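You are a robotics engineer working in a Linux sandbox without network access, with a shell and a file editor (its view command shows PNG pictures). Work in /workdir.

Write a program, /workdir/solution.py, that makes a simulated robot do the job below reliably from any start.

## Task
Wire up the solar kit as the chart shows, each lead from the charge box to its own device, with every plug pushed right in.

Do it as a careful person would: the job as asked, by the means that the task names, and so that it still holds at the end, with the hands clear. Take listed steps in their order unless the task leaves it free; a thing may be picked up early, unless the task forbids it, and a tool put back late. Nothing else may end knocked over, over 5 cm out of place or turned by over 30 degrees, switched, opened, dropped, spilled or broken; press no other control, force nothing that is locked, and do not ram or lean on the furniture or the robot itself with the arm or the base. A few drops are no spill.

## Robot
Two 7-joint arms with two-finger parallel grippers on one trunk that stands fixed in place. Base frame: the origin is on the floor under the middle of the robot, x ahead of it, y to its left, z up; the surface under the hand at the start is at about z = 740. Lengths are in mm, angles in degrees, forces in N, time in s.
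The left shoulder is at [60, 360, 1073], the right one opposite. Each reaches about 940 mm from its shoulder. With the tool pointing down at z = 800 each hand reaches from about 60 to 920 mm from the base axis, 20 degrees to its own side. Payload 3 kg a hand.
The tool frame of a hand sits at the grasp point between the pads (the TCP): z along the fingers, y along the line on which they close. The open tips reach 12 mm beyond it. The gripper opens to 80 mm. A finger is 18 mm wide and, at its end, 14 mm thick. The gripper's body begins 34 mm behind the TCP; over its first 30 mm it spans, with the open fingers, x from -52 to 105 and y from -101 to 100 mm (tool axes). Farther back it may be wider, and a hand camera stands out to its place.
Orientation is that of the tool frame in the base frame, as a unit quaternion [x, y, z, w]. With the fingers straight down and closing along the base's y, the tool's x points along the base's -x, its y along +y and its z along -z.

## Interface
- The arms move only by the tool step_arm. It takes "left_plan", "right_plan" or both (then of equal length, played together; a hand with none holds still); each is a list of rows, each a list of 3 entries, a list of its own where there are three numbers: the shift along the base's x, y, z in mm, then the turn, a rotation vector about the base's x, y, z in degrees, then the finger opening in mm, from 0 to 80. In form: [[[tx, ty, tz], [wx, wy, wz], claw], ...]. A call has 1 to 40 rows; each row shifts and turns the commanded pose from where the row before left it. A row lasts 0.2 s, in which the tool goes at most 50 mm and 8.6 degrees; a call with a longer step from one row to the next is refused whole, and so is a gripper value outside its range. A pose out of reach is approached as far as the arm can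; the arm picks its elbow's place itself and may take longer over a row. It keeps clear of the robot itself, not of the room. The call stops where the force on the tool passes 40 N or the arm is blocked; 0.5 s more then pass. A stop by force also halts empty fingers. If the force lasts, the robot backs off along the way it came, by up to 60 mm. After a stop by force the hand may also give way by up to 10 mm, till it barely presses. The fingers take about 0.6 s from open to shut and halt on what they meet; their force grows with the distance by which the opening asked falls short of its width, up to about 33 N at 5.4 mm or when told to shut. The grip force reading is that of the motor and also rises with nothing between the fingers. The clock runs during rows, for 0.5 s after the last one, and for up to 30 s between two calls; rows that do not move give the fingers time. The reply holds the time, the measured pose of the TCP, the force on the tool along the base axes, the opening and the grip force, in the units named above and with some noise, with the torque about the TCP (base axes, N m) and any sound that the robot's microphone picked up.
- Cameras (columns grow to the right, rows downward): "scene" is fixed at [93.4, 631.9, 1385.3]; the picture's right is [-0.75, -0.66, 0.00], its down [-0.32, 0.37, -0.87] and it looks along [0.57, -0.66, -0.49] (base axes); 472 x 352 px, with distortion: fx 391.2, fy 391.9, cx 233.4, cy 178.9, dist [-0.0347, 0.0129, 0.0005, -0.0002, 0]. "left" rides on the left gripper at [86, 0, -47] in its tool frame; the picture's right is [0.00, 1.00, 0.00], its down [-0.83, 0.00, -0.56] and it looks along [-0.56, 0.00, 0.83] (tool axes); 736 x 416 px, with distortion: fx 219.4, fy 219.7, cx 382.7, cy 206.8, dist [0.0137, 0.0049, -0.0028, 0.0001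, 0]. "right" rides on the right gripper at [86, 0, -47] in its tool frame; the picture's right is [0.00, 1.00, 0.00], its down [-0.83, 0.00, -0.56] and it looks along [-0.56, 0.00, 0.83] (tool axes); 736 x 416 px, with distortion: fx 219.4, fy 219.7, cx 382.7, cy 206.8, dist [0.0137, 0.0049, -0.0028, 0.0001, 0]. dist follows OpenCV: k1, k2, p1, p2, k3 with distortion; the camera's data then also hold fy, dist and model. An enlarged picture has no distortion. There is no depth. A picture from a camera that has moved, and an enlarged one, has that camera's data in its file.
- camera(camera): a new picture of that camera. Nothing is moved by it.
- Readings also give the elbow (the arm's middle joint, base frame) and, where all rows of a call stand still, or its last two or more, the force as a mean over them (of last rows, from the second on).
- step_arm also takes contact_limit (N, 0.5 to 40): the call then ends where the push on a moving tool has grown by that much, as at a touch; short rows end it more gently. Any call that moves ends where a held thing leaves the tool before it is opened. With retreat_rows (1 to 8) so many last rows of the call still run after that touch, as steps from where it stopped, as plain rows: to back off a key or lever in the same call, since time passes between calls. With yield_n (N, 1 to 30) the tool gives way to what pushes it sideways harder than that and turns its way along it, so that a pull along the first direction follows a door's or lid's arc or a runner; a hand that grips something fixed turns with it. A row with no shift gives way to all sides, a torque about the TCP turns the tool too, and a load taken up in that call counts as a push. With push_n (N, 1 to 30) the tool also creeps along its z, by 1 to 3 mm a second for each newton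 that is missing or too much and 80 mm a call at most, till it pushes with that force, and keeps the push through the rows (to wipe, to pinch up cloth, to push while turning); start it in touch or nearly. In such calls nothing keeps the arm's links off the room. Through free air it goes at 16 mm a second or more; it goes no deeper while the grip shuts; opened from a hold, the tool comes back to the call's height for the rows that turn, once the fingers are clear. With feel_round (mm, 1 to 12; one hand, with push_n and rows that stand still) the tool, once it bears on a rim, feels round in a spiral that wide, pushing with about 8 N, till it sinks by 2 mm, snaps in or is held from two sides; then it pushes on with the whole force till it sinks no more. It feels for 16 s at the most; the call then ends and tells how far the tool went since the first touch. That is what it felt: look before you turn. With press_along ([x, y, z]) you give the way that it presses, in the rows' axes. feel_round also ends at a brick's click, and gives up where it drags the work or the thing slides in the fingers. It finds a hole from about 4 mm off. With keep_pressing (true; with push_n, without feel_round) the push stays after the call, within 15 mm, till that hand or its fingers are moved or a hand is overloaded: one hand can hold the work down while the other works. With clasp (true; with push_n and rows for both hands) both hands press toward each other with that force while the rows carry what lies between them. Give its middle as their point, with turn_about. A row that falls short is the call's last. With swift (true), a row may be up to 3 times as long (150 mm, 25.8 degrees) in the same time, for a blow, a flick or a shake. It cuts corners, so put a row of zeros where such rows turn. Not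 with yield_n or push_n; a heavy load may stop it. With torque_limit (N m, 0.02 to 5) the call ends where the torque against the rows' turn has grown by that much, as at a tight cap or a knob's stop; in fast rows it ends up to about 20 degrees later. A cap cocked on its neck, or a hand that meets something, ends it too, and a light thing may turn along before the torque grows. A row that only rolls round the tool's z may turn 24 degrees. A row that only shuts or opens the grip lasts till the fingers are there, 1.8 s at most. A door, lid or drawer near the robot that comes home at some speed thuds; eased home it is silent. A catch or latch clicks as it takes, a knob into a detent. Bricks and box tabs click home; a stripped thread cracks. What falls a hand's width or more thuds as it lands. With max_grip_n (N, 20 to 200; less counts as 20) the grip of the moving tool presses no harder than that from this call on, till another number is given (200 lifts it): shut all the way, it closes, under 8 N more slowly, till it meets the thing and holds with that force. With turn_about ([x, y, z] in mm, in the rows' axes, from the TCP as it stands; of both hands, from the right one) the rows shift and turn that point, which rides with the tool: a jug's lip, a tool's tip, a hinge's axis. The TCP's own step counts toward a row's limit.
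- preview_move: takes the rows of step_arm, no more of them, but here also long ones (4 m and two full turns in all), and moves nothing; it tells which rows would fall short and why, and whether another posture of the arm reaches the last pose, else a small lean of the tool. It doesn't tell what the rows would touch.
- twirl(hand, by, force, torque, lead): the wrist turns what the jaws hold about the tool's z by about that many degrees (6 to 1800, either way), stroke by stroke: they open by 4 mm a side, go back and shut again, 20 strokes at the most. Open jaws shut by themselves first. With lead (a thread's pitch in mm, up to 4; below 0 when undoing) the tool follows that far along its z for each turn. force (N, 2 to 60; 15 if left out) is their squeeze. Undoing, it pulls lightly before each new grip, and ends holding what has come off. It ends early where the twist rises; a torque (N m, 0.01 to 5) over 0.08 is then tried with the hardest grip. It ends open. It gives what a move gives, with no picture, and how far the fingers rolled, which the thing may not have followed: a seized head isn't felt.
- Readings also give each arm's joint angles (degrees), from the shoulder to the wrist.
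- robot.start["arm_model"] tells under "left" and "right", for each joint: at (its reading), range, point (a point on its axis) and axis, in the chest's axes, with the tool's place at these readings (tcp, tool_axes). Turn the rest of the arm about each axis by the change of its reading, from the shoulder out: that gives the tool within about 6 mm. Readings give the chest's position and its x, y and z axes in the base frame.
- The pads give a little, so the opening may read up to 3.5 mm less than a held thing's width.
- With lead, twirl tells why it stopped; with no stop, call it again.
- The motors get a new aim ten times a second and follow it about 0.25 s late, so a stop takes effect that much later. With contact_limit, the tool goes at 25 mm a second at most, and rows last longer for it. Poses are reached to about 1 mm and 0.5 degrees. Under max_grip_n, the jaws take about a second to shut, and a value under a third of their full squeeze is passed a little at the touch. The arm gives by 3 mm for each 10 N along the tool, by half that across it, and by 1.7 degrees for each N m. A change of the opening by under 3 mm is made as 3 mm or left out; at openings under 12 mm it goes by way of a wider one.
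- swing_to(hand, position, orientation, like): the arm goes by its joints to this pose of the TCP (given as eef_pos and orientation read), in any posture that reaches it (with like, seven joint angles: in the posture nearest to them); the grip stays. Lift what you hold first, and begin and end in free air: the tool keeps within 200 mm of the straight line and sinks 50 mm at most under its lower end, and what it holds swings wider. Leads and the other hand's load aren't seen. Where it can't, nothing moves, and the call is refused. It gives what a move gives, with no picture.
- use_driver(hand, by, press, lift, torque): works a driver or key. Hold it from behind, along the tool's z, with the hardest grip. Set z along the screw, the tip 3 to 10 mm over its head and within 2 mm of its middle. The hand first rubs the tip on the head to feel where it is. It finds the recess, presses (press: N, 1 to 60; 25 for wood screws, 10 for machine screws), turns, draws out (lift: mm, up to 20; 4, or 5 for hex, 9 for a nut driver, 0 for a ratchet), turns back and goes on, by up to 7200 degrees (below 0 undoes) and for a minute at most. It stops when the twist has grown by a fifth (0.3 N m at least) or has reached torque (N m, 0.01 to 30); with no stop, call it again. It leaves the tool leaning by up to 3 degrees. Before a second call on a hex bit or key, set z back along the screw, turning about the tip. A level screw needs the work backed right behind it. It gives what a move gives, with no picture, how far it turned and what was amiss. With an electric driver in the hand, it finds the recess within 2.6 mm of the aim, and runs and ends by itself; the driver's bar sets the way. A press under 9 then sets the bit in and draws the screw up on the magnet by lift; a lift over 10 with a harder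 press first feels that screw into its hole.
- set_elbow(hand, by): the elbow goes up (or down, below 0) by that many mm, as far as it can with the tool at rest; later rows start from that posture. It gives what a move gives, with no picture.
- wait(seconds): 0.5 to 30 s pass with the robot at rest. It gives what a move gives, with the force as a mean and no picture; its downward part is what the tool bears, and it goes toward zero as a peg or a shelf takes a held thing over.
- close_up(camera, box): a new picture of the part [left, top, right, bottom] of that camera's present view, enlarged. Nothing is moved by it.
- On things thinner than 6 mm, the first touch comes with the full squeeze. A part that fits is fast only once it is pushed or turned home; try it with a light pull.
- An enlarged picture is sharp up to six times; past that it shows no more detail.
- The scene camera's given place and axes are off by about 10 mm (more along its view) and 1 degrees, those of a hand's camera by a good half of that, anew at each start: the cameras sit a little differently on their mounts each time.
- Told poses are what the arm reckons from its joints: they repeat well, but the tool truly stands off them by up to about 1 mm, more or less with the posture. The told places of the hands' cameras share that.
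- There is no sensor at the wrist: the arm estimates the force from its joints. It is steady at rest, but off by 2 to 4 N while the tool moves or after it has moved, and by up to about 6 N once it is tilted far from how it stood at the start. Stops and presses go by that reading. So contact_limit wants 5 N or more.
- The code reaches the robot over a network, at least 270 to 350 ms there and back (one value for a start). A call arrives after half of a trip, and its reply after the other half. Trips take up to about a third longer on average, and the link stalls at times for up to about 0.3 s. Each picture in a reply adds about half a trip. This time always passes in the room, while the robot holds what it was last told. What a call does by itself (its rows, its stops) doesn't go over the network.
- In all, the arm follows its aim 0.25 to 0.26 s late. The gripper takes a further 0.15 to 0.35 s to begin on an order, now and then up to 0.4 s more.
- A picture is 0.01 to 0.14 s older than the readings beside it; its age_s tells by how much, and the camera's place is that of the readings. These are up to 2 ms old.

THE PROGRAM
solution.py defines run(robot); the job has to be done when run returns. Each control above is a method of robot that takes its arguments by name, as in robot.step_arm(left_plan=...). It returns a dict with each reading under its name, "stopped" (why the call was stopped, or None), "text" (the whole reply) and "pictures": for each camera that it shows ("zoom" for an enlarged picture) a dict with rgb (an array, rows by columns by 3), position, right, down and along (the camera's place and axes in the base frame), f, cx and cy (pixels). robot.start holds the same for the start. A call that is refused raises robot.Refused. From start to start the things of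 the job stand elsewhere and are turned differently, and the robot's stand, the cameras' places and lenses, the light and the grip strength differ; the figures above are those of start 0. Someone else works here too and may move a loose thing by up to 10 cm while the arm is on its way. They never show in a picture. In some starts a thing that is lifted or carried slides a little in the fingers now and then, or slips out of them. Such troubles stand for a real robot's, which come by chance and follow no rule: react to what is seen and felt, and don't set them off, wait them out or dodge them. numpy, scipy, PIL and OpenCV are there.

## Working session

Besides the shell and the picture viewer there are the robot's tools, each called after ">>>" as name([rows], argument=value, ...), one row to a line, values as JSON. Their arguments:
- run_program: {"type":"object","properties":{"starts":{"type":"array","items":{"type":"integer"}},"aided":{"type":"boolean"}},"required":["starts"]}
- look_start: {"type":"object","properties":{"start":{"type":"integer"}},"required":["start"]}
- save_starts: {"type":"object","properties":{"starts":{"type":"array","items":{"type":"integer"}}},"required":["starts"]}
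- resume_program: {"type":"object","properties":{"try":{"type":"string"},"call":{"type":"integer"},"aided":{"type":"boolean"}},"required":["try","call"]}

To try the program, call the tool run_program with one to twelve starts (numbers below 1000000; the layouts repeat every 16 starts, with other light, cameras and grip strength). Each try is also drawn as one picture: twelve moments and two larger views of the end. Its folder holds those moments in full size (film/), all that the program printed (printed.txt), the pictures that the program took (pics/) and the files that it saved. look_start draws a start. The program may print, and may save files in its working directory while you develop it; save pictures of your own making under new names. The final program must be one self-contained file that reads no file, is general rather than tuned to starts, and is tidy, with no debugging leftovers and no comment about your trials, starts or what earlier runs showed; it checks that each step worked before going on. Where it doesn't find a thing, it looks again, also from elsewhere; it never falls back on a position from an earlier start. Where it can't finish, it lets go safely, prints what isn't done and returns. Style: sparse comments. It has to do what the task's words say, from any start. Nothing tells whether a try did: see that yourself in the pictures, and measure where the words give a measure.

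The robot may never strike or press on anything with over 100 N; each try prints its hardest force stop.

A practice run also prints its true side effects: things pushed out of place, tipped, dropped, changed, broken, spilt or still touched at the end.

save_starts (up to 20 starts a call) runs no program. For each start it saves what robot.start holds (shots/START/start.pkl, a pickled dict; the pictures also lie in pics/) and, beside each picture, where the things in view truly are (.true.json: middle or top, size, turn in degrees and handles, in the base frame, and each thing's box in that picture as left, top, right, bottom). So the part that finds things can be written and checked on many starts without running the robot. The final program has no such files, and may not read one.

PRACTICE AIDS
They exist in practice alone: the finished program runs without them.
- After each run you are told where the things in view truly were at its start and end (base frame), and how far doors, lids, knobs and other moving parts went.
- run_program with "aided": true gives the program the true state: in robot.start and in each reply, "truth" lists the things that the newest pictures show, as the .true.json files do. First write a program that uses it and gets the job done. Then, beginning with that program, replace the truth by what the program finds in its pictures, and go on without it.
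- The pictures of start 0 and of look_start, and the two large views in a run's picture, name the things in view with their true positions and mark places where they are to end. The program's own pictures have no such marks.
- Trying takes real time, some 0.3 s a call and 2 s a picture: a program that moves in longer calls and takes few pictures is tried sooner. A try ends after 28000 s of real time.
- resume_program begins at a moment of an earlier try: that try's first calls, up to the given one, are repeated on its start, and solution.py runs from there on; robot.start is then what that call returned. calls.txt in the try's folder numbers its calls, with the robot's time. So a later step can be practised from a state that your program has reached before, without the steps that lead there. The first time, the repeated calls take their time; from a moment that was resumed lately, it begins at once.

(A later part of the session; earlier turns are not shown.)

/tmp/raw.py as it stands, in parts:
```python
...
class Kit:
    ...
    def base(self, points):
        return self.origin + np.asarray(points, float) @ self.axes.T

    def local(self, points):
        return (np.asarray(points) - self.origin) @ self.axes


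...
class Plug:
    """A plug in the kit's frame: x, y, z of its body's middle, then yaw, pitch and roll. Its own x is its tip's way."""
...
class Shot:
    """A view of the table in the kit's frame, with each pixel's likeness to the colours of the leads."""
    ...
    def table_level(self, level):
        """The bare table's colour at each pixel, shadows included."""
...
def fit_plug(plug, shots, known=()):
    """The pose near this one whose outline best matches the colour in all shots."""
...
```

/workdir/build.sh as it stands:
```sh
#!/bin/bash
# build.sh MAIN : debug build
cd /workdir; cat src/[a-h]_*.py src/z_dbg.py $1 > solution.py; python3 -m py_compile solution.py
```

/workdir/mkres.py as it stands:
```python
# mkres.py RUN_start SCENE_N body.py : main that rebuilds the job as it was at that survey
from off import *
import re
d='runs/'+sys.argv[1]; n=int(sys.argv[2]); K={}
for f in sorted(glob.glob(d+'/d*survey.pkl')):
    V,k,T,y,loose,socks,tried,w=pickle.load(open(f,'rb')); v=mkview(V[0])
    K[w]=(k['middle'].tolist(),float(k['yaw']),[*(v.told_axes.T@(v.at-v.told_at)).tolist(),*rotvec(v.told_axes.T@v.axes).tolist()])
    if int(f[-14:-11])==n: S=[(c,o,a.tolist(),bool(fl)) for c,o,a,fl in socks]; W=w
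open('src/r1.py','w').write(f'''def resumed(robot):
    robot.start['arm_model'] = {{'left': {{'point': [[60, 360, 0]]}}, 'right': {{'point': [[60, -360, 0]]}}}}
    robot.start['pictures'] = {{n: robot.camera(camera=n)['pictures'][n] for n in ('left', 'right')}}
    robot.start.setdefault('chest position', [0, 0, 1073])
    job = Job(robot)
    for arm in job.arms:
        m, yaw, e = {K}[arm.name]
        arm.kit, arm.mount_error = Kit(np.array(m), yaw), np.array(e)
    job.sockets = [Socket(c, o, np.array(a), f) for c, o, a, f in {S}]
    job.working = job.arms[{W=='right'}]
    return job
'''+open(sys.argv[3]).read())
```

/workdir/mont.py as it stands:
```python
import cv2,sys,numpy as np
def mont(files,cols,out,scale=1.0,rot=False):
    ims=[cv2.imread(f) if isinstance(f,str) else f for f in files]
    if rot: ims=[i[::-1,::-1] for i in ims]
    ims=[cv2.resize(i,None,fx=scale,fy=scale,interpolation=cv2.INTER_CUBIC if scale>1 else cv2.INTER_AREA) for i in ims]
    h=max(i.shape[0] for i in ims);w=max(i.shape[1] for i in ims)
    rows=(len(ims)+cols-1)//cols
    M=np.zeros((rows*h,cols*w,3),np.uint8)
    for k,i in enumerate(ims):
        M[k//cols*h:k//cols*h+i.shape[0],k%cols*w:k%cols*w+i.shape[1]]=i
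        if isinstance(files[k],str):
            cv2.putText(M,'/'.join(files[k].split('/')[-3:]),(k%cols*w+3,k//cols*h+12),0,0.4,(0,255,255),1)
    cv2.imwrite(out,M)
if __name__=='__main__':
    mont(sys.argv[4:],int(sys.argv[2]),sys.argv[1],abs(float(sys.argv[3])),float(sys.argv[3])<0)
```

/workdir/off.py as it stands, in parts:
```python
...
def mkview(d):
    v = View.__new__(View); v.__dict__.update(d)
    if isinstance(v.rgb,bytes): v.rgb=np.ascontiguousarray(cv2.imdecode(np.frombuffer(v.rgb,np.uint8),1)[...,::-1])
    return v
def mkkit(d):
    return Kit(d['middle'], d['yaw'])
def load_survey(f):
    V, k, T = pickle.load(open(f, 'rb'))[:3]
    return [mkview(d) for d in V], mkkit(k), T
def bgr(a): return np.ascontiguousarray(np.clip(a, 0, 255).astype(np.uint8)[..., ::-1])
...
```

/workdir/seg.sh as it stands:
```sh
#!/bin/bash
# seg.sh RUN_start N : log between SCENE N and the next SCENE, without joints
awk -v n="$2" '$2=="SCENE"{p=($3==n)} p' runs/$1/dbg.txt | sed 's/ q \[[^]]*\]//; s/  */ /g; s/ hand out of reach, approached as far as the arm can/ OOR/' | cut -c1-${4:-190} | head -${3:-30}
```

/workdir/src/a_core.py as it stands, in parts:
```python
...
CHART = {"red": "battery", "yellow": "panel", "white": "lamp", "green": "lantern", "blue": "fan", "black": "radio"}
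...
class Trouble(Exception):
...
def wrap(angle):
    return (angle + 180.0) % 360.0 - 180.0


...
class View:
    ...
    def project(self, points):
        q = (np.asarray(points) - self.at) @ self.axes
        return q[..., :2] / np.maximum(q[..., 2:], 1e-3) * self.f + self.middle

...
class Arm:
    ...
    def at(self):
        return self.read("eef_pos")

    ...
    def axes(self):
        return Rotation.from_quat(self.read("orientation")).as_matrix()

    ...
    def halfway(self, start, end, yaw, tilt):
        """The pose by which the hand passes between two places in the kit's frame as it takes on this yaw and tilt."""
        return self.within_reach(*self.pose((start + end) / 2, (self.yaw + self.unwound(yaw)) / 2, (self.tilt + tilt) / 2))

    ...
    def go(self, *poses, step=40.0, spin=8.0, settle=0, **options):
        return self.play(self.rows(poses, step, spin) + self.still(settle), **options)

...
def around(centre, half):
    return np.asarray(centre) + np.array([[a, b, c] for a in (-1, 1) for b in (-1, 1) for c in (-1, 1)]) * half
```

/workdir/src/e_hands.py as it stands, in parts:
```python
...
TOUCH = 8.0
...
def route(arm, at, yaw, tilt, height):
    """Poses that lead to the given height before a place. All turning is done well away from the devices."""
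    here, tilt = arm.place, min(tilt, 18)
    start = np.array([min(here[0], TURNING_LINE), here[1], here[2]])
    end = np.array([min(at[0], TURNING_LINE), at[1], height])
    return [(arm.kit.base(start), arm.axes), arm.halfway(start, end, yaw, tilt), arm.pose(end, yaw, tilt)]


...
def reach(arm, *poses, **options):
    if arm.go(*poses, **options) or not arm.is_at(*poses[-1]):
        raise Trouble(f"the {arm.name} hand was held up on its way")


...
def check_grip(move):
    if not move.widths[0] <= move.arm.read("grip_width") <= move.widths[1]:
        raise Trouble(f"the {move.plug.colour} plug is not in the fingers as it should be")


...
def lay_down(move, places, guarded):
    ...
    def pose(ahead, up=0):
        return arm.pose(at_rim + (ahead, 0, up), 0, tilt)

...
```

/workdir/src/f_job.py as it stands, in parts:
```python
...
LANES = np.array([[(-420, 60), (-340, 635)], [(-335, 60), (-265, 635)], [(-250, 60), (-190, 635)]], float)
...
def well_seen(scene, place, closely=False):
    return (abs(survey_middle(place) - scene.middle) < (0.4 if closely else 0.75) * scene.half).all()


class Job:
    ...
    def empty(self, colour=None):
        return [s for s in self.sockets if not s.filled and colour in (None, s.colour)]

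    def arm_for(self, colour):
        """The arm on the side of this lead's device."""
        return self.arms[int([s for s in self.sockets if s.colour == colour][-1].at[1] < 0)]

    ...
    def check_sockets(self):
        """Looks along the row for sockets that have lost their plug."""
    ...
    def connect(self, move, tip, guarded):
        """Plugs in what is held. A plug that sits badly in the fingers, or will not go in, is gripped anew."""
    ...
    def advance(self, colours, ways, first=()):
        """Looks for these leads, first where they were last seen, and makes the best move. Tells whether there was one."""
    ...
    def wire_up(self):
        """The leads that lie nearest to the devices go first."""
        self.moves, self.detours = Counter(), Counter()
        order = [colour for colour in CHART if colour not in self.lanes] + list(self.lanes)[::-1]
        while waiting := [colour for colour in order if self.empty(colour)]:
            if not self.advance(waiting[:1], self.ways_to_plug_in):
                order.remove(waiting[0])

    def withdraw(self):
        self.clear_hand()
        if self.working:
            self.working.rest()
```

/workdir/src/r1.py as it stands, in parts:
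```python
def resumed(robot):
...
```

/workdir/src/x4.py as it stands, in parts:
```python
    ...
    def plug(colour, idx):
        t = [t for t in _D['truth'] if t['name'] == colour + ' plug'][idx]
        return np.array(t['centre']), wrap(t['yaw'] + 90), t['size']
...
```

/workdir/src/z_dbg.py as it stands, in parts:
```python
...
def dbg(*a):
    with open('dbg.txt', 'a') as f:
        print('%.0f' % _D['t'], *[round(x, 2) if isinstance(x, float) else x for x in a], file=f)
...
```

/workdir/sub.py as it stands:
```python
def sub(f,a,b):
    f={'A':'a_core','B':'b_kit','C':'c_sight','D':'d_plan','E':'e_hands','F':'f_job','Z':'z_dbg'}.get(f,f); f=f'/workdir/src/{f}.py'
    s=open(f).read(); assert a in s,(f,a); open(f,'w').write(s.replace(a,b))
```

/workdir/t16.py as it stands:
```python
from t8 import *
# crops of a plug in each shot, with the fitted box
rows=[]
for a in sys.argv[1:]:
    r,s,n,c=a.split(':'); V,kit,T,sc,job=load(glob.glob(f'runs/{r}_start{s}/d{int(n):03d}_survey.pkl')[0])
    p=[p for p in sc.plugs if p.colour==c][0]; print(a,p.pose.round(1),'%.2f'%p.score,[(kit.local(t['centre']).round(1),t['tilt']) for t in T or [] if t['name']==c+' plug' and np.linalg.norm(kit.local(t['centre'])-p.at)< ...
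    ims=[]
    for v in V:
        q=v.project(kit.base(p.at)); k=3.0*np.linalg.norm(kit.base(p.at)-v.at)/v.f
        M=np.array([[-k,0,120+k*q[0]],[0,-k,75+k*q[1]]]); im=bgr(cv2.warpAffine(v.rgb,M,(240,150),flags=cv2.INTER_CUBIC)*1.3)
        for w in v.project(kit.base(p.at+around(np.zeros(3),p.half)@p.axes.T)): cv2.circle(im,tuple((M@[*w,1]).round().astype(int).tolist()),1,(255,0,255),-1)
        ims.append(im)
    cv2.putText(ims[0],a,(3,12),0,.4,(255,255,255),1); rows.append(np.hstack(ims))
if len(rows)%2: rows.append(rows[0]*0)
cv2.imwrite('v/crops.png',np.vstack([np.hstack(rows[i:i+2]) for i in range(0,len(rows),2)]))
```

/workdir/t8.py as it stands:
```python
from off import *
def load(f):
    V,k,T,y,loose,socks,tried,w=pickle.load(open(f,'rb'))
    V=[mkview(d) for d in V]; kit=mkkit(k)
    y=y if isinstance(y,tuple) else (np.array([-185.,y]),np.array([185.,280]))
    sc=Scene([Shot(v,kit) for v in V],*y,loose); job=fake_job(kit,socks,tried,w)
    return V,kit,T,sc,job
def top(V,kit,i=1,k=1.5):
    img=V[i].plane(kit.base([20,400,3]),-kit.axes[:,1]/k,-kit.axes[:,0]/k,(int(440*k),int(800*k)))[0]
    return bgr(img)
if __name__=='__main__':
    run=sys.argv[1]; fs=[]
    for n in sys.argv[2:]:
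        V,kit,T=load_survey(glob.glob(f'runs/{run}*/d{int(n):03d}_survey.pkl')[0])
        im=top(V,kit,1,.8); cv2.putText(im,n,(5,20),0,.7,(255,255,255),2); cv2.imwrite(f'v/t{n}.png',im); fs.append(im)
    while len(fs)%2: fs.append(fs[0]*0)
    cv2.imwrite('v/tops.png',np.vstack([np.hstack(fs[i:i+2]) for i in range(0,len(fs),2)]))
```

View /workdir/v/m.png

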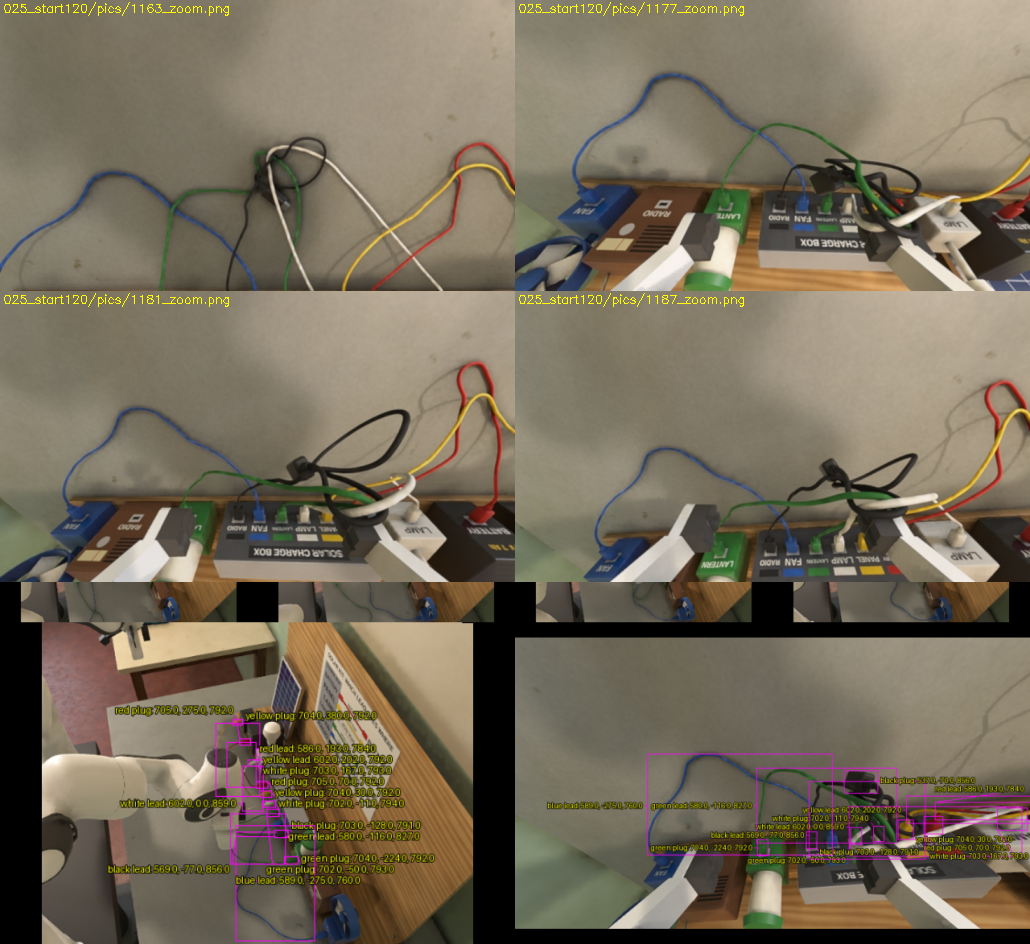

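```bash
cd /workdir && grep -H "stopped" runs/0{16,18,20,25}_*/dbg.txt | grep -v TOUCH | grep -v 025_start120 | sed 's/ q \[[^]]*\]//; s/  */ /g; s/runs.//; s/.dbg.txt//; s/(the readings.*//' | cut -c1-200 | head -40
cat > t29.py <<'E'
import glob,re,numpy as np
for d in sorted(glob.glob('runs/02[05]_*')):
    for l in open(d+'/dbg.txt'):
        if 'SCENE' in l and 'at -335,0 ' in l:
            P=re.findall(r'(\w+)\((\S+) (\S+) \S+\|\S+\)(\?\S+)?',l)
            from collections import Counter
            c=Counter(p[0] for p in P)
            odd=[p for p in P if c[p[0]]>1]
            if odd or len(c)<6: print(d[5:],l.split()[2],len(c),odd)
E
python3 t29.py
```

```text
016_start50:603 mv l [-19.9 20. 58.2] y-0 t30.6 w 13.2 F [ 1 2 -1] heard: snap stopped in row 6 (left hand): the force on the tool passed its limit at 69 N 
016_start55:834 mv r [-296.4 -598. 57.6] y-78 t27.6 w 0.0 F [0 0 1] stopped in row 5 (right hand): the held thing left the tool
016_start58:843 mv r [ -25.8 -425. 60.5] y0 t40.9 w 17.0 F [-4 3 2] stopped in row 8 (right hand): the force on the tool passed its limit at 40 N 
016_start60:193 mv r [-365.1 -634.9 14.8] y96 t-0.4 w 14.2 F [-1 0 0] stopped in row 1 (right hand): the force on the tool passed its limit at 40 N 
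016_start62:123 mv l [-365.2 635.1 14.9] y-95 t0.3 w 13.3 F [-1 -1 4] stopped in row 4 (left hand): the force on the tool passed its limit at 40 N 
016_start62:695 mv l [-21.2 19.5 60.1] y0 t28.8 w 13.3 F [0 2 2] heard: snap stopped in row 13 (left hand): the force on the tool passed its limit at 40 N 
018_start66:1316 mv r [-24.7 -61. 63.5] y-0 t27.4 w 17.4 F [-1 1 -2] the right tool went since the first touch: [7.9, -1.9, 2.2] heard: snap stopped in row 10 (right hand): it sank and bears again, or
018_start66:1446 mv r [ -20.4 -426.6 62.7] y2 t26.7 w 17.4 F [-4 1 0] the right tool went since the first touch: [6.4, -1.1, 1.1] heard: snap stopped in row 10 (right hand): it sank and bears again, o
018_start66:1670 mv r [ -23.8 -100.6 62.5] y-0 t27.3 w 17.1 F [-5 -1 1] the right tool went since the first touch: [7.2, -0.1, 0.8] heard: snap stopped in row 10 (right hand): it sank and bears again,
018_start67:890 mv r [-23.3 -61.6 61.1] y0 t27.7 w 17.3 F [ 0 0 -3] the right tool went since the first touch: [9.3, -1.8, 1.0] heard: snap stopped in row 10 (right hand): it sank and bears again, or 
018_start71:762 mv r [-235.2 -643.2 14.8] y-84 t0.1 w 13.2 F [1 0 2] stopped in row 1 (right hand): the force on the tool passed its limit at 40 N 
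018_start72:945 mv r [-201.6 -44.1 16.8] y46 t27.8 w 22.6 F [0 1 2] stopped in row 8 (right hand): the force on the tool passed its limit at 40 N 
018_start79:639 mv l [-28.8 19.2 55.6] y0 t24.7 w 13.2 F [0 1 4] stopped in row 10 (left hand): the force on the tool passed its limit at 40 N 
018_start79:640 mv l [-28.7 19.2 55.7] y1 t24.7 w 13.5 F [-6 4 3] stopped in row 3 (left hand): the force on the tool passed its limit at 40 N 
018_start79:642 mv l [-28.4 19. 55.5] y1 t25.1 w 13.5 F [-1 0 1] stopped in row 5 (left hand): the force on the tool passed its limit at 40 N 
018_start79:660 mv l [-27.9 20.8 55.3] y-2 t25.6 w 13.2 F [-2 1 3] the left tool went since the first touch: [1.2, 1.0, 0.6] stopped in row 10 (left hand): it sank and bears again, or is held from two
018_start79:703 mv l [-25.3 20.6 55.4] y-1 t27.8 w 13.2 F [-1 2 2] the left tool went since the first touch: [2.0, 1.0, -0.5] stopped in row 10 (left hand): it sank and bears again, or is held from tw
018_start79:819 mv l [-27.8 19.4 58.4] y0 t25.5 w 13.2 F [1 0 0] stopped in row 10 (left hand): the force on the tool passed its limit at 42 N 
018_start79:820 mv l [-27.9 19.3 58.5] y1 t25.4 w 13.2 F [-2 1 4] stopped in row 3 (left hand): the force on the tool passed its limit at 58 N 
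018_start79:822 mv l [-27.8 19.1 58.4] y1 t25.7 w 13.2 F [0 2 2] stopped in row 3 (left hand): the force on the tool passed its limit at 46 N 
018_start79:823 mv l [-27.7 19.1 58.5] y1 t25.5 w 13.2 F [-7 6 2] stopped in row 3 (left hand): the force on the tool passed its limit at 40 N 
018_start79:836 mv l [-28.3 20.7 58.9] y-2 t25.4 w 13.2 F [-3 0 1] the left tool went since the first touch: [1.5, 0.8, 0.6] stopped in row 10 (left hand): it sank and bears again, or is held from two
018_start79:845 mv l [-24.9 20. 61.1] y-1 t24.7 w 13.2 F [-1 1 3] stopped in row 8 (left hand): the force on the tool passed its limit at 48 N 
018_start79:1019 mv r [ -26.6 -304.5 64.6] y0 t27.1 w 17.1 F [0 0 0] the right tool went since the first touch: [9.2, 1.0, 3.7] heard: snap stopped in row 10 (right hand): it sank and bears again, or 
020_start104:1559 mv r [ -22.6 -100.5 59. ] y0 t27.7 w 17.2 F [-3 1 2] the right tool went since the first touch: [9.0, -0.7, -2.3] heard: snap stopped in row 10 (right hand): it sank and bears again,
020_start80:916 mv r [ -30.1 -100.6 60.1] y0 t28.5 w 17.3 F [-2 -2 1] the right tool went since the first touch: [2.6, -0.5, -1.1] stopped in row 10 (right hand): it sank and bears again, or is held f
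020_start81:675 mv l [-28.4 20. 65.2] y-0 t26.8 w 13.2 F [-1 1 -2] the left tool went since the first touch: [5.3, 0.6, 4.1] stopped in row 10 (left hand): it sank and bears again, or is held from two
025_start108:741 mv r [ -22.8 -101.8 63.9] y1 t26.8 w 17.5 F [-1 0 -2] the right tool went since the first touch: [5.0, -1.4, 4.4] stopped in row 10 (right hand): it sank and bears again, or is held f
025_start83:762 mv r [ -23. -303.5 61.4] y-0 t30.5 w 17.4 F [-1 0 -2] the right tool went since the first touch: [8.9, 2.2, -0.7] heard: snap stopped in row 10 (right hand): it sank and bears again, o
025_start84:639 mv l [-23.5 199.8 61.1] y-0 t27.2 w 13.3 F [-2 3 -1] heard: snap stopped in row 7 (left hand): the force on the tool passed its limit at 40 N 
025_start84:694 mv l [-23.9 19.6 62.1] y-0 t27.3 w 13.4 F [-2 3 -1] the left tool went since the first touch: [5.7, 0.2, 0.2] heard: snap stopped in row 10 (left hand): it sank and bears again, or is 
025_start84:964 mv r [ -22.6 -101.8 56.2] y0 t28.7 w 17.4 F [-3 -2 0] the right tool went since the first touch: [2.7, -1.9, -5.2] stopped in row 10 (right hand): it sank and bears again, or is held f
025_start86:852 mv r [-23.9 -61. 61.5] y-0 t28.2 w 17.2 F [-5 0 -2] the right tool went since the first touch: [8.2, -0.6, 0.2] heard: snap stopped in row 10 (right hand): it sank and bears again, or 
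025_start87:1128 mv r [ -19.9 -100.2 62.5] y0 t26.9 w 17.2 F [-2 -2 2] the right tool went since the first touch: [0.5, -0.4, 1.8] stopped in row 10 (right hand): it sank and bears again, or is held f
025_start89:809 mv r [-23.6 -60.9 61.1] y0 t27.7 w 17.2 F [-3 0 2] the right tool went since the first touch: [6.8, -0.1, 0.7] heard: snap stopped in row 10 (right hand): it sank and bears again, or i
025_start89:1081 mv r [ -27.4 -306. 61. ] y-0 t31.3 w 17.2 F [-2 0 1] the right tool went since the first touch: [8.8, -1.4, 0.3] heard: snap stopped in row 10 (right hand): it sank and bears again, o
025_start97:393 mv l [-105.2 -15.4 33.6] y-81 t20.0 w 0.0 F [-2 1 1] stopped in row 3 (left hand): the held thing left the tool
025_start108 8 5 []
025_start120 18 5 []
025_start120 27 6 [('bla', '-269', '-179', ''), ('bla', '-252', '-61', '')]
025_start127 10 6 [('bla', '-250', '-60', '?0.65/0.04'), ('bla', '-250', '-82', '')]
```

```bash
cd /workdir && cat > t30.py <<'E'
import glob,re,numpy as np
F=[]
for d in sorted(glob.glob('runs/0[12][058]_*')):
    if not glob.glob(d+'/dbg.txt'): continue
    prev=None
    for l in open(d+'/dbg.txt'):
        m=re.search(r'mv \w \[(.*?)\] .* w (\S+) F \[(.*?)\]',l)
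        if not m: continue
        p=np.array(m[1].split(),float); f=np.array(m[3].split(),float); w=float(m[2])
        if prev and prev[0][2]<30 and p[2]>55 and abs(w-prev[2])<1 and w<19 and w>1 and p[2]<120: F.append(prev[1]-f)
        prev=p,f,w
F=np.array(F); print(len(F),np.percentile(F[:,2],[0,5,50,95,99,100]),np.percentile(np.linalg.norm(F,axis=1),[50,95,99,100]))
E
python3 t30.py
```

```text
1000 [-4. -1.  1.  4.  6.  7.] [ 2.23606798  4.58257569  6.164414   17.57839583]
```

```bash
cd /workdir && python3 - <<'E'
from sub import sub
sub('A','MOVES_PER_LEAD = 10','MOVES_PER_LEAD = 14')
sub('D','''    lane: np.ndarray = None
''','''    lane: np.ndarray = None
    guarded: bool = False
''')
sub('E','''def pick_up(move, near, height):''','''def convey(move, *poses, **options):
    """Once other leads are fast a cord can snag, so the hand then goes slowly and stops at a pull."""
    if move.guarded:
        options["contact_limit"] = TOUCH + 4
    reach(move.arm, *poses, step=16, spin=6, **options)
    check_grip(move)


def pick_up(move, near, height):''')
sub('E','''    reach(arm, *(arm.pose(p, move.yaw, move.tilt) for p in stations), step=14)
    check_grip(move)
    return tip


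def carry(move, at, yaw, height, guarded):
    """Once other leads are fast a cord can snag, so the hand then goes slowly and stops at a pull."""
    options = {"contact_limit": TOUCH + 2} if guarded else {}
    reach(move.arm, *route(move.arm, at, yaw, move.tilt, height), step=18, spin=6, **options)
    check_grip(move)
''','''    convey(move, *(arm.pose(p, move.yaw, move.tilt) for p in stations))
    return tip


def carry(move, at, yaw, height):
    convey(move, *route(move.arm, at, yaw, move.tilt, height))
''')
sub('E','def lay_down(move, places, guarded):','def lay_down(move, places):')
sub('E','stations[0][2], guarded)','stations[0][2])')
sub('E','''    reach(arm, *route(arm, point, yaw, 0, point[2]), step=18, spin=6, contact_limit=TOUCH + 4)
''','''    convey(move, *route(arm, point, yaw, 0, point[2]))
''')
sub('F','''        colour, guarded = move.plug.colour, any(s.filled for s in self.sockets)
''','''        colour, move.guarded = move.plug.colour, any(s.filled for s in self.sockets)
''')
sub('F','self.connect(move, tip, guarded)','self.connect(move, tip)')
sub('F','self.arm_for(colour)), guarded)','self.arm_for(colour)))')
sub('F','def connect(self, move, tip, guarded)','def connect(self, move, tip)')
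sub('F','0, 110, guarded)','0, 110)')
sub('F','''        arm.go(arm.halfway(arm.place, arm.kit.local(goal), 0, tilt), (goal, R), step=48, spin=8.4)
''','''        stop = arm.go(arm.halfway(arm.place, arm.kit.local(goal), 0, tilt), (goal, R), step=48, spin=8.4)
        if stop and "force" in stop:
            raise Trouble(f"something holds the {arm.name} hand back")
''')
sub('F','''        """A lead that lies along its lane shows just one plug at the lane's inner end."""
''','''        """Of a lead that lies along its lane, just one plug shows in the middle: at the lane's inner end."""
''')
sub('F','''if sum(p.colour == colour and np.linalg.norm(p.at[:2] - lane[0]) < 100 for p in plugs) != 1]''','''if [np.linalg.norm(p.at[:2] - lane[0]) < 100 for p in plugs if p.colour == colour] != [True]]''')
sub('F','''        self.moves, self.detours = Counter(), Counter()
        order = [colour for colour in CHART if colour not in self.lanes] + list(self.lanes)[::-1]
        while waiting := [colour for colour in order if self.empty(colour)]:
            if not self.advance(waiting[:1], self.ways_to_plug_in):
                order.remove(waiting[0])
''','''        self.moves, self.detours = Counter(), Counter()
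        for _ in range(3):
            order = [colour for colour in CHART if colour not in self.lanes] + list(self.lanes)[::-1]
            while waiting := [colour for colour in order if self.empty(colour)]:
                if not self.advance(waiting[:1], self.ways_to_plug_in):
                    order.remove(waiting[0])
            self.check_sockets()
            if not self.empty():
                break
''')
sub('m1','''        for _ in range(3):
            job.wire_up()
            job.check_sockets()
            if not job.empty():
                break
''','''        job.wire_up()
''')
E
cat > src/x12.py <<'E'
def run(robot):
    job = resumed(robot)
    for c, i in (('yellow', 0), ('green', 0), ('red', 1), ('blue', 1), ('white', 2), ('black', 2)):
        job.lanes[c] = LANES[i] * (1, job.arm_for(c).side)
        job.last_seen[c] = list(job.lanes[c])
    job.last_seen['black'] = [np.array([-268., -179])]
    job.wire_up()
    job.withdraw()
    print(job.empty())
E
python3 mkres.py 025_start120 29 src/x12.py && ./build.sh src/r1.py; ./seg.sh 025_start127 19 8 150;  ./seg.sh 025_start127 20 8 150; ./seg.sh 025_start127 24 8 150; python3 t16.py 025:127:19:black 025:127:20:black 025:127:21:black 025:127:24:black 025:89:23:black 025:84:25:black 025:87:30:black 025:87:26:black
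```

```text
754 SCENE 19 at -248,-62 found 3 of 9 cpu 35 red(-334 62 9|-87) blu(-334 -62 7|88) bla(-255 -77 6|16)?0.53/0.01
754 MOVE plug in black right [-262.4 -78.9 16. ] yaw 16 tilt 28 open 27 behind 8 cost 2.0 charge box
759 mv r [-262.9 -79.1 115.1] y15 t18.1 w 27.2 F [ 0 1 -1] 
764 mv r [-262.5 -79.5 40.6] y15 t27.8 w 27.2 F [0 0 0] 
766 mv r [-262.6 -78.6 27.3] y16 t28.3 w 27.2 F [-1 0 0] stopped in row 6 (right hand): TOUCH
766 TROUBLE something lies under the fingers
768 mv r [-272.3 -81.4 170.2] y15 t28.2 w 27.2 F [ 0 1 -2] 
770 mv r [-202.7 -167.2 188.7] y-0 t-20.9 w 79.6 F [-1 2 1] 
778 SCENE 20 at -262,-78 found 3 of 9 cpu 36 red(-334 61 10|-87) blu(-334 -62 8|88) bla(-260 -77 6|-168)?0.54/0.05
778 MOVE lay aside black right [-260.2 -77.3 14.6] yaw 12 tilt 0 open 28 behind 0 cost 5.4 
783 mv r [-260.8 -76.7 114.7] y12 t0.1 w 28.6 F [-1 1 0] 
785 mv r [-259.9 -76.7 38.8] y12 t0.1 w 28.6 F [1 2 1] 
787 mv r [-259.7 -78.3 25.1] y12 t0.1 w 28.2 F [ 0 -1 1] stopped in row 7 (right hand): TOUCH
787 TROUBLE something lies under the fingers
789 mv r [-261. -78.1 170.4] y12 t0.1 w 28.6 F [-1 1 -1] 
791 mv r [-199.6 -167.6 190.9] y-0 t-21.1 w 79.6 F [ 0 2 -1] 
904 SCENE 24 at -185,-47 found 3 of 9 cpu 40 red(-334 62 9|-86) blu(-334 -62 8|88) bla(-190 -45 8|16)?0.58/0.07
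904 MOVE lay aside black right [-190.4 -45.1 14.8] yaw 16 tilt 0 open 28 behind 0 cost 10.1 
910 mv r [-191.5 -43.4 115.1] y16 t0.1 w 28.2 F [ 0 1 -1] 
912 mv r [-190.8 -44.9 39.6] y16 t0.1 w 28.2 F [0 2 0] 
914 mv r [-188.7 -46. 25.3] y16 t0.1 w 27.9 F [2 0 2] stopped in row 7 (right hand): TOUCH
914 TROUBLE something lies under the fingers
916 mv r [-190.8 -45.4 170.5] y17 t0.1 w 28.2 F [ 1 2 -1] 
918 mv r [-128.3 -163.8 269.9] y-0 t-21.7 w 79.9 F [-1 1 -1] 
025:127:19:black [-254.5  -76.5    5.9   17.8   -0.1   -0.1] 0.54 []
025:127:20:black [-260.5  -77.8    6.   193.3   -0.6   -0. ] 0.55 []
025:127:21:black [-255.4  -73.     5.9   31.4   -0.1    0.1] 0.56 []
025:127:24:black [-190.4  -45.1    8.    16.4   -9.6    0.1] 0.59 []
025:89:23:black [-334.4  -70.3    6.7   61.3   -2.4    1.1] 0.68 []
025:84:25:black [-323.7  -81.1    5.9   88.     0.1   -0. ] 0.75 []
025:87:30:black [-412.7  -95.3    5.9  330.8    0.2   -0.5] 0.58 []
025:87:26:black [-369.8 -593.1    5.9  310.    -0.1    0. ] 0.70 []
```

View /workdir/v/crops.png

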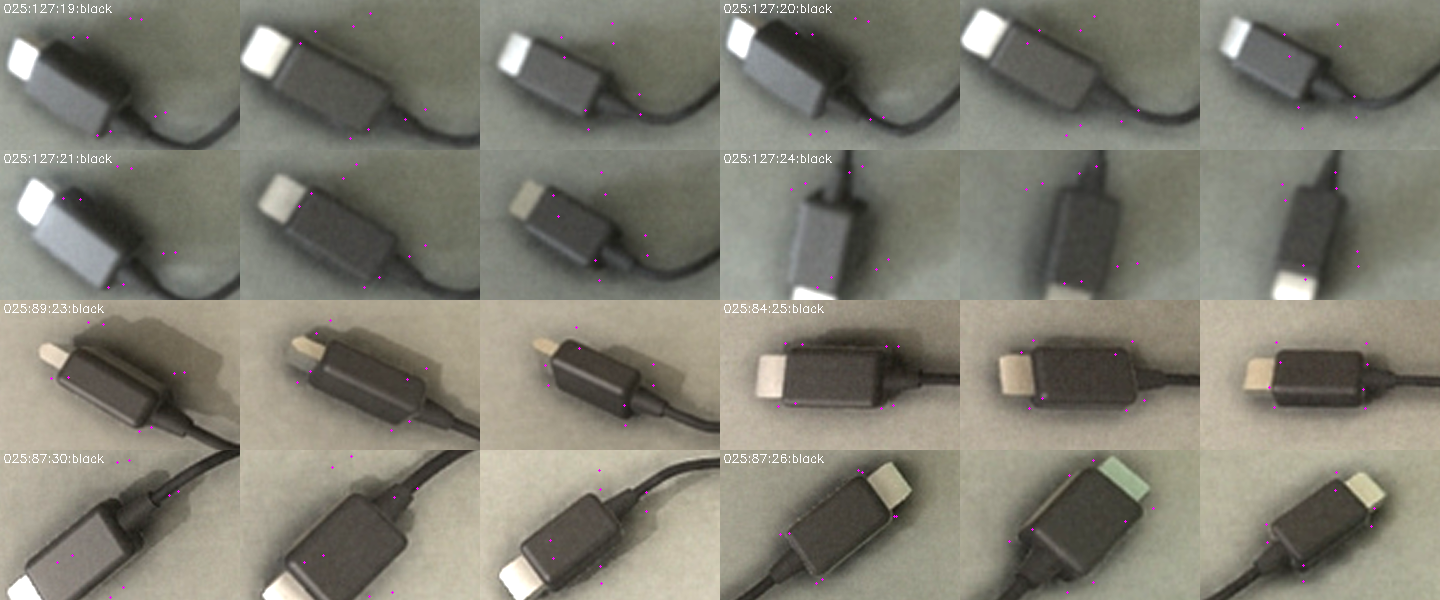

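>>> resume_program(try="025_start120", call=418)

```text
start 120: the program ran to its end; ended at 1774 s after 320 calls; force stops 0; side effects: none; picture: runs/029_start120/film.png
truly, at the start (base frame, mm): yellow lead middle [571.0, -315.0, 743.0]; yellow plug middle [495.0, -180.0, 747.0], turned 23.0 degrees; yellow plug middle [526.0, -166.0, 747.0], turned 23.0 degrees; red lead middle [623.0, 208.0, 744.0]; red plug middle [640.0, 52.0, 748.0], turned -171.0 degrees; red plug middle [668.0, 61.0, 747.0], turned -168.0 degrees; white lead middle [673.0, -329.0, 743.0]; white plug middle [630.0, -182.0, 747.0], turned 14.0 degrees; white plug middle [663.0, -173.0, 747.0], turned 14.0 degrees; green lead middle [542.0, 68.0, 744.0]; green plug middle [435.0, -46.0, 747.0], turned 143.0 degrees; green plug middle [463.0, -66.0, 747.0], turned 143.0 degrees; black lead middle [640.0, 135.0, 743.0]; black plug middle [625.0, -20.0, 746.0], turned -180.0 degrees; black plug middle [659.0, -19.0, 746.0], turned -179.0 degrees; blue lead middle [638.0, -240.0, 742.0]
truly, at the end (base frame, mm): yellow lead middle [583.0, 208.0, 763.0]; yellow plug middle [704.0, 380.0, 793.0], turned -89.0 degrees; yellow plug middle [704.0, 30.0, 791.0], turned -90.0 degrees; red lead middle [593.0, 209.0, 763.0]; red plug middle [705.0, 275.0, 792.0], turned 8.0 degrees; red plug middle [705.0, 70.0, 792.0], turned 69.0 degrees; white lead middle [563.0, 96.0, 756.0]; white plug middle [704.0, 170.0, 791.0], turned -90.0 degrees; white plug middle [705.0, -10.0, 792.0], turned -90.0 degrees; green lead middle [568.0, -173.0, 773.0]; green plug middle [704.0, -50.0, 793.0], turned -91.0 degrees; green plug middle [705.0, -225.0, 792.0], turned -173.0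 degrees; black lead middle [587.0, -197.0, 758.0]; black plug middle [704.0, -335.0, 792.0], turned 90.0 degrees; black plug middle [704.0, -130.0, 791.0], turned -90.0 degrees; blue lead middle [589.0, -273.0, 762.0]
could not plug in the black lead this time: the left hand did not get the plug's tip
[]
```

```bash
cd /workdir; python3 brief.py '029_*' s; grep -B6 "did not get the plug's" runs/029*/dbg.txt | sed 's/ q \[[^]]*\]//; s/  */ /g' | cut -c1-120; cat > t31.py <<'E'
from t8 import *
rows=[]
for a in sys.argv[1:]:
    r,s,n,c=a.split(':'); V,kit,T,sc,job=load(glob.glob(f'runs/{r}_start{s}/d{int(n):03d}_survey.pkl')[0])
    p=[p for p in sc.plugs if p.colour==c][0]; print(a,p.pose.round(1),'%.2f'%p.score)
    ims=[];ms=[]
    for v,sh in zip(V,sc.shots):
        q=v.project(kit.base(p.at)); k=2.2*np.linalg.norm(kit.base(p.at)-v.at)/v.f
        M=np.array([[-k,0,90+k*q[0]],[0,-k,75+k*q[1]]]); im=bgr(cv2.warpAffine(v.rgb,M,(180,150),flags=cv2.INTER_CUBIC)*1.3)
        m=bgr(cv2.warpAffine(sh.masks[c].astype(np.float32),M,(180,150))[...,None]*[255,255,255])
        for w in v.project(kit.base(p.at+around(np.zeros(3),p.half)@p.axes.T)): cv2.circle(m,tuple((M@[*w,1]).round().astype(int).tolist()),1,(255,0,255),-1)
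        ims.append(im); ms.append(m)
    cv2.putText(ims[0],a,(3,12),0,.4,(255,255,255),1); rows.append(np.hstack(ims+ms))
cv2.imwrite('v/crops.png',np.vstack(rows))
E
python3 t31.py 025:127:19:black 025:127:24:black 025:87:30:black 025:89:23:black; python3 mont.py v/m.png 2 0.8 $(ls runs/029_start120/*regrip*.jpg | head -6)
```

```text
029_start120 #1 P bla r(-256,-64|24) c2 cha REGRIP edge !!1024s the left hand did not get the plug's t Pbla #5 P bla r(-184,-100|50) c7 rad REGRIP edge OK0 Pwhi #11 P whi l(-255,89|-83) c1 cha lean0 OK0 Pblu Pblu Pred Pred #21 P gre r(-323,-588|-123) c4 lan no OK4 Pgre Pyel #27 P yel l(-403,98|-113) c0 cha lean0 OK0  

1011 mv l [-219. -39.2 193.3] y-90 t58.9 w 29.7 F [-1 2 4] 
1014 mv l [-219.2 -73.3 172.3] y-90 t58.8 w 29.7 F [-1 3 5] 
1017 mv l [-219.3 -73.6 172.7] y-90 t59.1 w 0.0 F [0 4 4] 
1018 mv l [-219.3 -73.5 172.6] y-90 t59.1 w 30.0 F [0 4 4] 
1021 mv l [-220. 49.8 250.2] y-90 t0.0 w 30.0 F [0 0 0] 
1024 mv l [-321.7 580.4 312.9] y-0 t0.1 w 30.0 F [ 1 -2 1] 
1024 TROUBLE the left hand did not get the plug's tip
025:127:19:black [-254.5  -76.5    5.9   17.8   -0.1   -0.1] 0.54
025:127:24:black [-190.4  -45.1    8.    16.4   -9.6    0.1] 0.59
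025:87:30:black [-412.7  -95.3    5.9  330.8    0.2   -0.5] 0.58
025:89:23:black [-334.4  -70.3    6.7   61.3   -2.4    1.1] 0.68
```

View /workdir/v/crops.png

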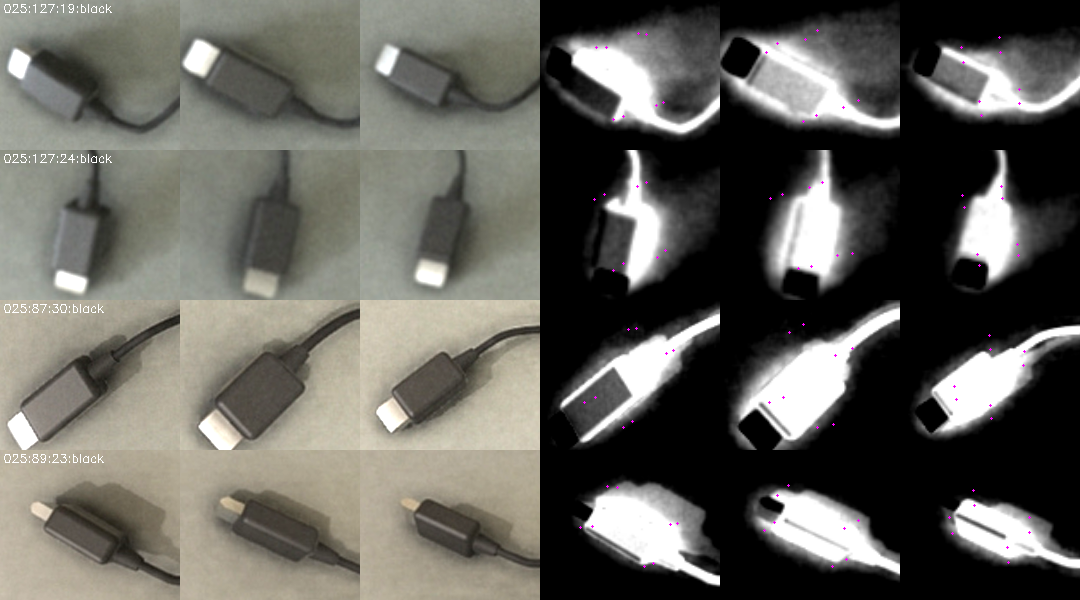

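View /workdir/v/m.png

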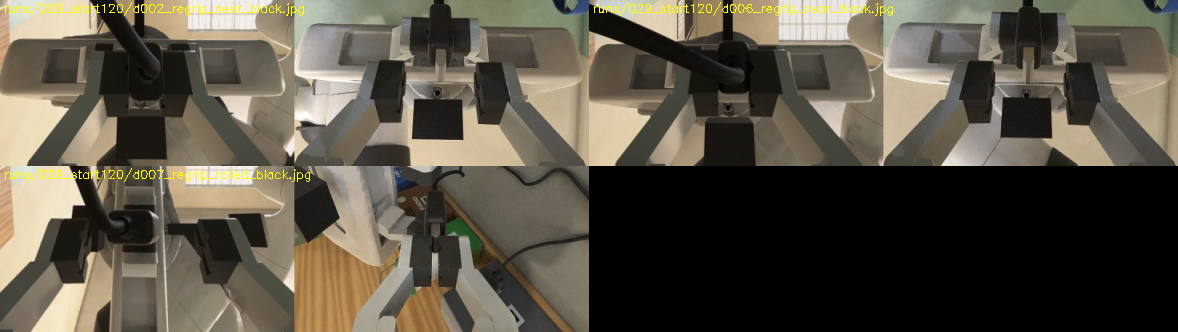

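```bash
cd /workdir
cat > t32.py <<'E'
from off import *
import re
# index of all surveys that show a black plug
out=[]
for d in sorted(glob.glob('runs/0*')):
    if int(d[5:8]) not in (15,16,18,20,25,29): continue
    last=None
    for l in open(d+'/dbg.txt'):
        if ' SCENE ' in l and 'bla(' in l:
            P=[tuple(map(int,p)) for p in re.findall(r'bla\((\S+) (\S+) (\S+)\|(\S+)\)',l)]
            n=int(l.split()[2]); f=f'{d}/d{n:03d}_survey.pkl'
            out.append((f,P,re.findall(r'bla\([^)]*\)(\?[\d.]+)',l)))
pickle.dump(out,open('black.pkl','wb')); print(len(out),sum(bool(o[2]) for o in out))
rng=np.random.default_rng(0); rows=[]
seen=set()
for f,P,low in out:
    if f[:-16] in seen or int(f[5:8])<20: continue
    seen.add(f[:-16])
    V,kit,T=load_survey(f); S=[]
    for v in V:
        sh=Shot(v,kit); level=np.log(cv2.GaussianBlur(v.rgb.astype(np.float32),(0,0),.6)+8); sh.off=level-cv2.resize(sh.table_level(level),level.shape[1::-1]); S.append(sh)
    p=fit_plug(Plug('black',[*P[0],0,0]),S)
    t=''
    for sh in S:
        def samp(pts):
            q=sh.view.project(kit.base(pts)); o=np.array([ndimage.map_coordinates(sh.off[...,c],q.T[::-1],order=1) for c in range(3)]).T
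            return np.c_[o.mean(1),o[:,0]-o[:,1],(o[:,0]+o[:,1])/2-o[:,2]]
        top=samp(p.at+np.mgrid[-10:11:2,-4:5:2,6:7].reshape(3,-1).T@p.axes.T)
        ring=samp(p.at+np.array([[x,y,-6] for x in range(-14,15,2) for y in (-16,16)])@p.axes.T)
        t+=' | %4d %3d %3d ~%d r %3d %2d %2d ~%d'%(*np.median(top,0)*100,top[:,2].std()*100,*np.median(ring,0)*100,ring[:,2].std()*100)
    print(f[14:-16].rjust(3),t)
E
python3 t32.py
```

```text
1081 382
104  |  -49   3   3 ~1 r  -3  1  1 ~1 |  -71   4   1 ~0 r -19  0  0 ~1 |  -79   3   1 ~1 r -57  3  1 ~0
111  |  -29   1   0 ~2 r  -3  0  4 ~4 |  -64   0  -1 ~2 r -36  0  5 ~4 |  -67   2  -1 ~2 r -63  1  0 ~2
 80  |  -44   2   3 ~1 r  -4  0  1 ~2 |  -50   2   3 ~1 r  -7  0  2 ~2 |  -52   2   4 ~1 r  -9  0  1 ~2
 81  |  -55   2   4 ~1 r   3  0  0 ~0 |  -53   3   4 ~0 r  -2  0  0 ~1 |  -65   3   3 ~1 r   1  0  0 ~0
 82  |  -57   0  -2 ~0 r  -5  0  0 ~2 |  -60   1   0 ~1 r  -8  1  0 ~2 |  -77   2  -1 ~1 r -13  0  0 ~2
 85  |  -47   3   3 ~1 r   1  0  0 ~1 |  -51   3   2 ~1 r  -3  0  0 ~1 |  -56   3   3 ~1 r  -2  0  0 ~0
 88  |  -41   1   0 ~1 r   0  0  0 ~0 |  -55   3   3 ~0 r  -4  0  0 ~1 |  -62   3   1 ~1 r -15  0  0 ~0
 91  |  -56   1   0 ~0 r   3  0  0 ~1 |  -61   2   1 ~1 r  -5  0  0 ~2 |  -64  -2   0 ~1 r -17 -1  0 ~1
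 92  |  -42   3   0 ~2 r  -7  0  1 ~1 |  -59   3   3 ~1 r -24  0  1 ~2 |  -79   4   2 ~1 r -56  2  1 ~2
 94  |  -36   1  -1 ~1 r  -2  0  1 ~1 |  -58   2   1 ~1 r -22  0  3 ~1 |  -70   3   0 ~1 r -34  0  1 ~1
 95  |  -34   1   0 ~1 r  -8  0  2 ~2 |  -62   0   0 ~1 r -37  0  3 ~2 |  -67   1  -3 ~1 r -62  1 -2 ~2
 98  |  -54   2   1 ~1 r  -3  1  0 ~17 |  -56   2   1 ~1 r -13  3  1 ~16 |  -74   2   2 ~2 r -32  2  0 ~12
108  |  -41   3  -1 ~1 r  -5  0  0 ~1 |  -61   4   1 ~0 r -26  0  0 ~1 |  -70   2   1 ~0 r -40  0  0 ~1
114  |  -59   1   0 ~1 r  -6  4  1 ~21 |  -55  -1   1 ~1 r -14  0  0 ~13 |  -69   1   1 ~1 r -26  4  0 ~13
120  |  -36   2   1 ~2 r   0  0  0 ~1 |  -48   2   3 ~1 r   1  0  1 ~2 |  -61   2   0 ~1 r -14  1  0 ~1
127  |  -30   0  -2 ~1 r -13  0  4 ~2 |  -59  -2  -6 ~0 r -42 -1  1 ~1 |  -60   0  -6 ~0 r -60  0 -4 ~2
 83  |  -50   3   0 ~0 r  -3  0  1 ~1 |  -56   1   3 ~0 r  -6  0  1 ~1 |  -67   4   2 ~0 r -25  0  1 ~1
 84  |  -48   2   2 ~1 r   6  0  0 ~1 |  -58   2   1 ~1 r  -3  0  0 ~0 |  -63   0  -2 ~1 r -11  0 -1 ~1
 86  |  -54   2   1 ~1 r   2  0  0 ~1 |  -57   2   2 ~1 r   1  0  0 ~0 |  -63   1   1 ~1 r -25  0  0 ~2
 87  |  -58   3   0 ~1 r   4  0  0 ~2 |  -46   3   2 ~1 r  -3  0  0 ~1 |  -62   4   3 ~1 r  -3  0  0 ~0
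 89  |  -58   2   1 ~1 r   3  0  0 ~0 |  -48   3   1 ~0 r   0  0 -1 ~1 |  -62   2   3 ~1 r  -1  0  0 ~1
 90  |  -58   1   0 ~1 r  -3  0  0 ~1 |  -64   3   1 ~1 r  -9  0  0 ~1 |  -78   1   1 ~1 r -31  0  0 ~2
 93  |  -42   1  -1 ~1 r  -3  0  1 ~1 |  -54   0   2 ~1 r -14  0  1 ~1 |  -73   0   1 ~0 r -17  0  0 ~1
 97  |  -58   2   2 ~1 r   2  0  0 ~0 |  -51   5   4 ~1 r  -4  0  0 ~1 |  -66   4   3 ~1 r  -2  0  0 ~1
120  |  -96   2  11 ~2 r -19  0  0 ~2 |  -41   2   1 ~2 r  -2  0  0 ~0 |  -82   0   3 ~2 r  -4  0  0 ~1
```

```bash
cd /workdir; cat > t33.py <<'E'
from off import *
import multiprocessing as mp
cv2.setNumThreads(1)
# crops the three shots round each black plug into a small benchmark
idx=pickle.load(open('black.pkl','rb'))
def crop(sh,at):
    c=sh.view.project(sh.kit.base(around(at,(75,75,14)))); lo=np.maximum(c.min(0),0).astype(int); hi=np.maximum(c.max(0),0).astype(int)
    w=np.s_[lo[1]:hi[1],lo[0]:hi[0]]
    v=dict(sh.view.__dict__); v['rgb']=sh.view.rgb[w].copy(); v['middle']=v['middle']-lo
    return dict(view=v,masks={k:(m[w]*255+.5).astype(np.uint8) for k,m in sh.masks.items()})
def one(o):
    import zlib
    f,P,low=o
    V,k,T,y,loose,socks,tried,w=pickle.load(open(f,'rb')); kit=mkkit(k)
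    class S: middle,half=y
    tr=[(kit.local(t['centre']),wrap(t['yaw']+90-kit.yaw),t['tilt']) for t in T or [] if t['name']=='black plug']
    tr=[t for t in tr if t[0][2]<30]
    cands=[t[0] for t in tr] if T else [np.array(p[:3],float) for p in P]
    cands=[c for c in cands if well_seen(S,c,True)]
    if not cands: return None
    shots=[Shot(mkview(d),kit) for d in V]
    return dict(name=f[5:8]+':'+f[14:-16]+':'+str(int(f[-14:-11])),kit=k,at=cands[0],truth=tr if T else None,old=P,loose=loose['black'],shots=zlib.compress(pickle.dumps([crop(s,cands[0]) for s in shots]),1))
if __name__=='__main__':
    sel=[];last={}
    for o in idx:
        key=o[0][:-16]; sig=np.array(sorted(o[1]))
        if any(s.shape==sig.shape and abs(s-sig).max()<4 for s in last.get(key,[])[-1:]) and len(sel)%3: continue
        last.setdefault(key,[]).append(sig); sel.append(o)
    print(len(sel))
    with mp.Pool(2) as p: R=[r for r in p.imap(one,sel,8) if r]
    pickle.dump(R,open('bench.pkl','wb')); print(len(R),sum(r['truth'] is not None for r in R))
E
time OMP_NUM_THREADS=1 python3 t33.py; ls -la bench.pkl
```

```text
759
449 193
-rw-r--r-- 1 agent agent 88877299 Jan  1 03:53 bench.pkl
real	0m33.470s
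user	1m2.069s
sys	0m1.769s
```

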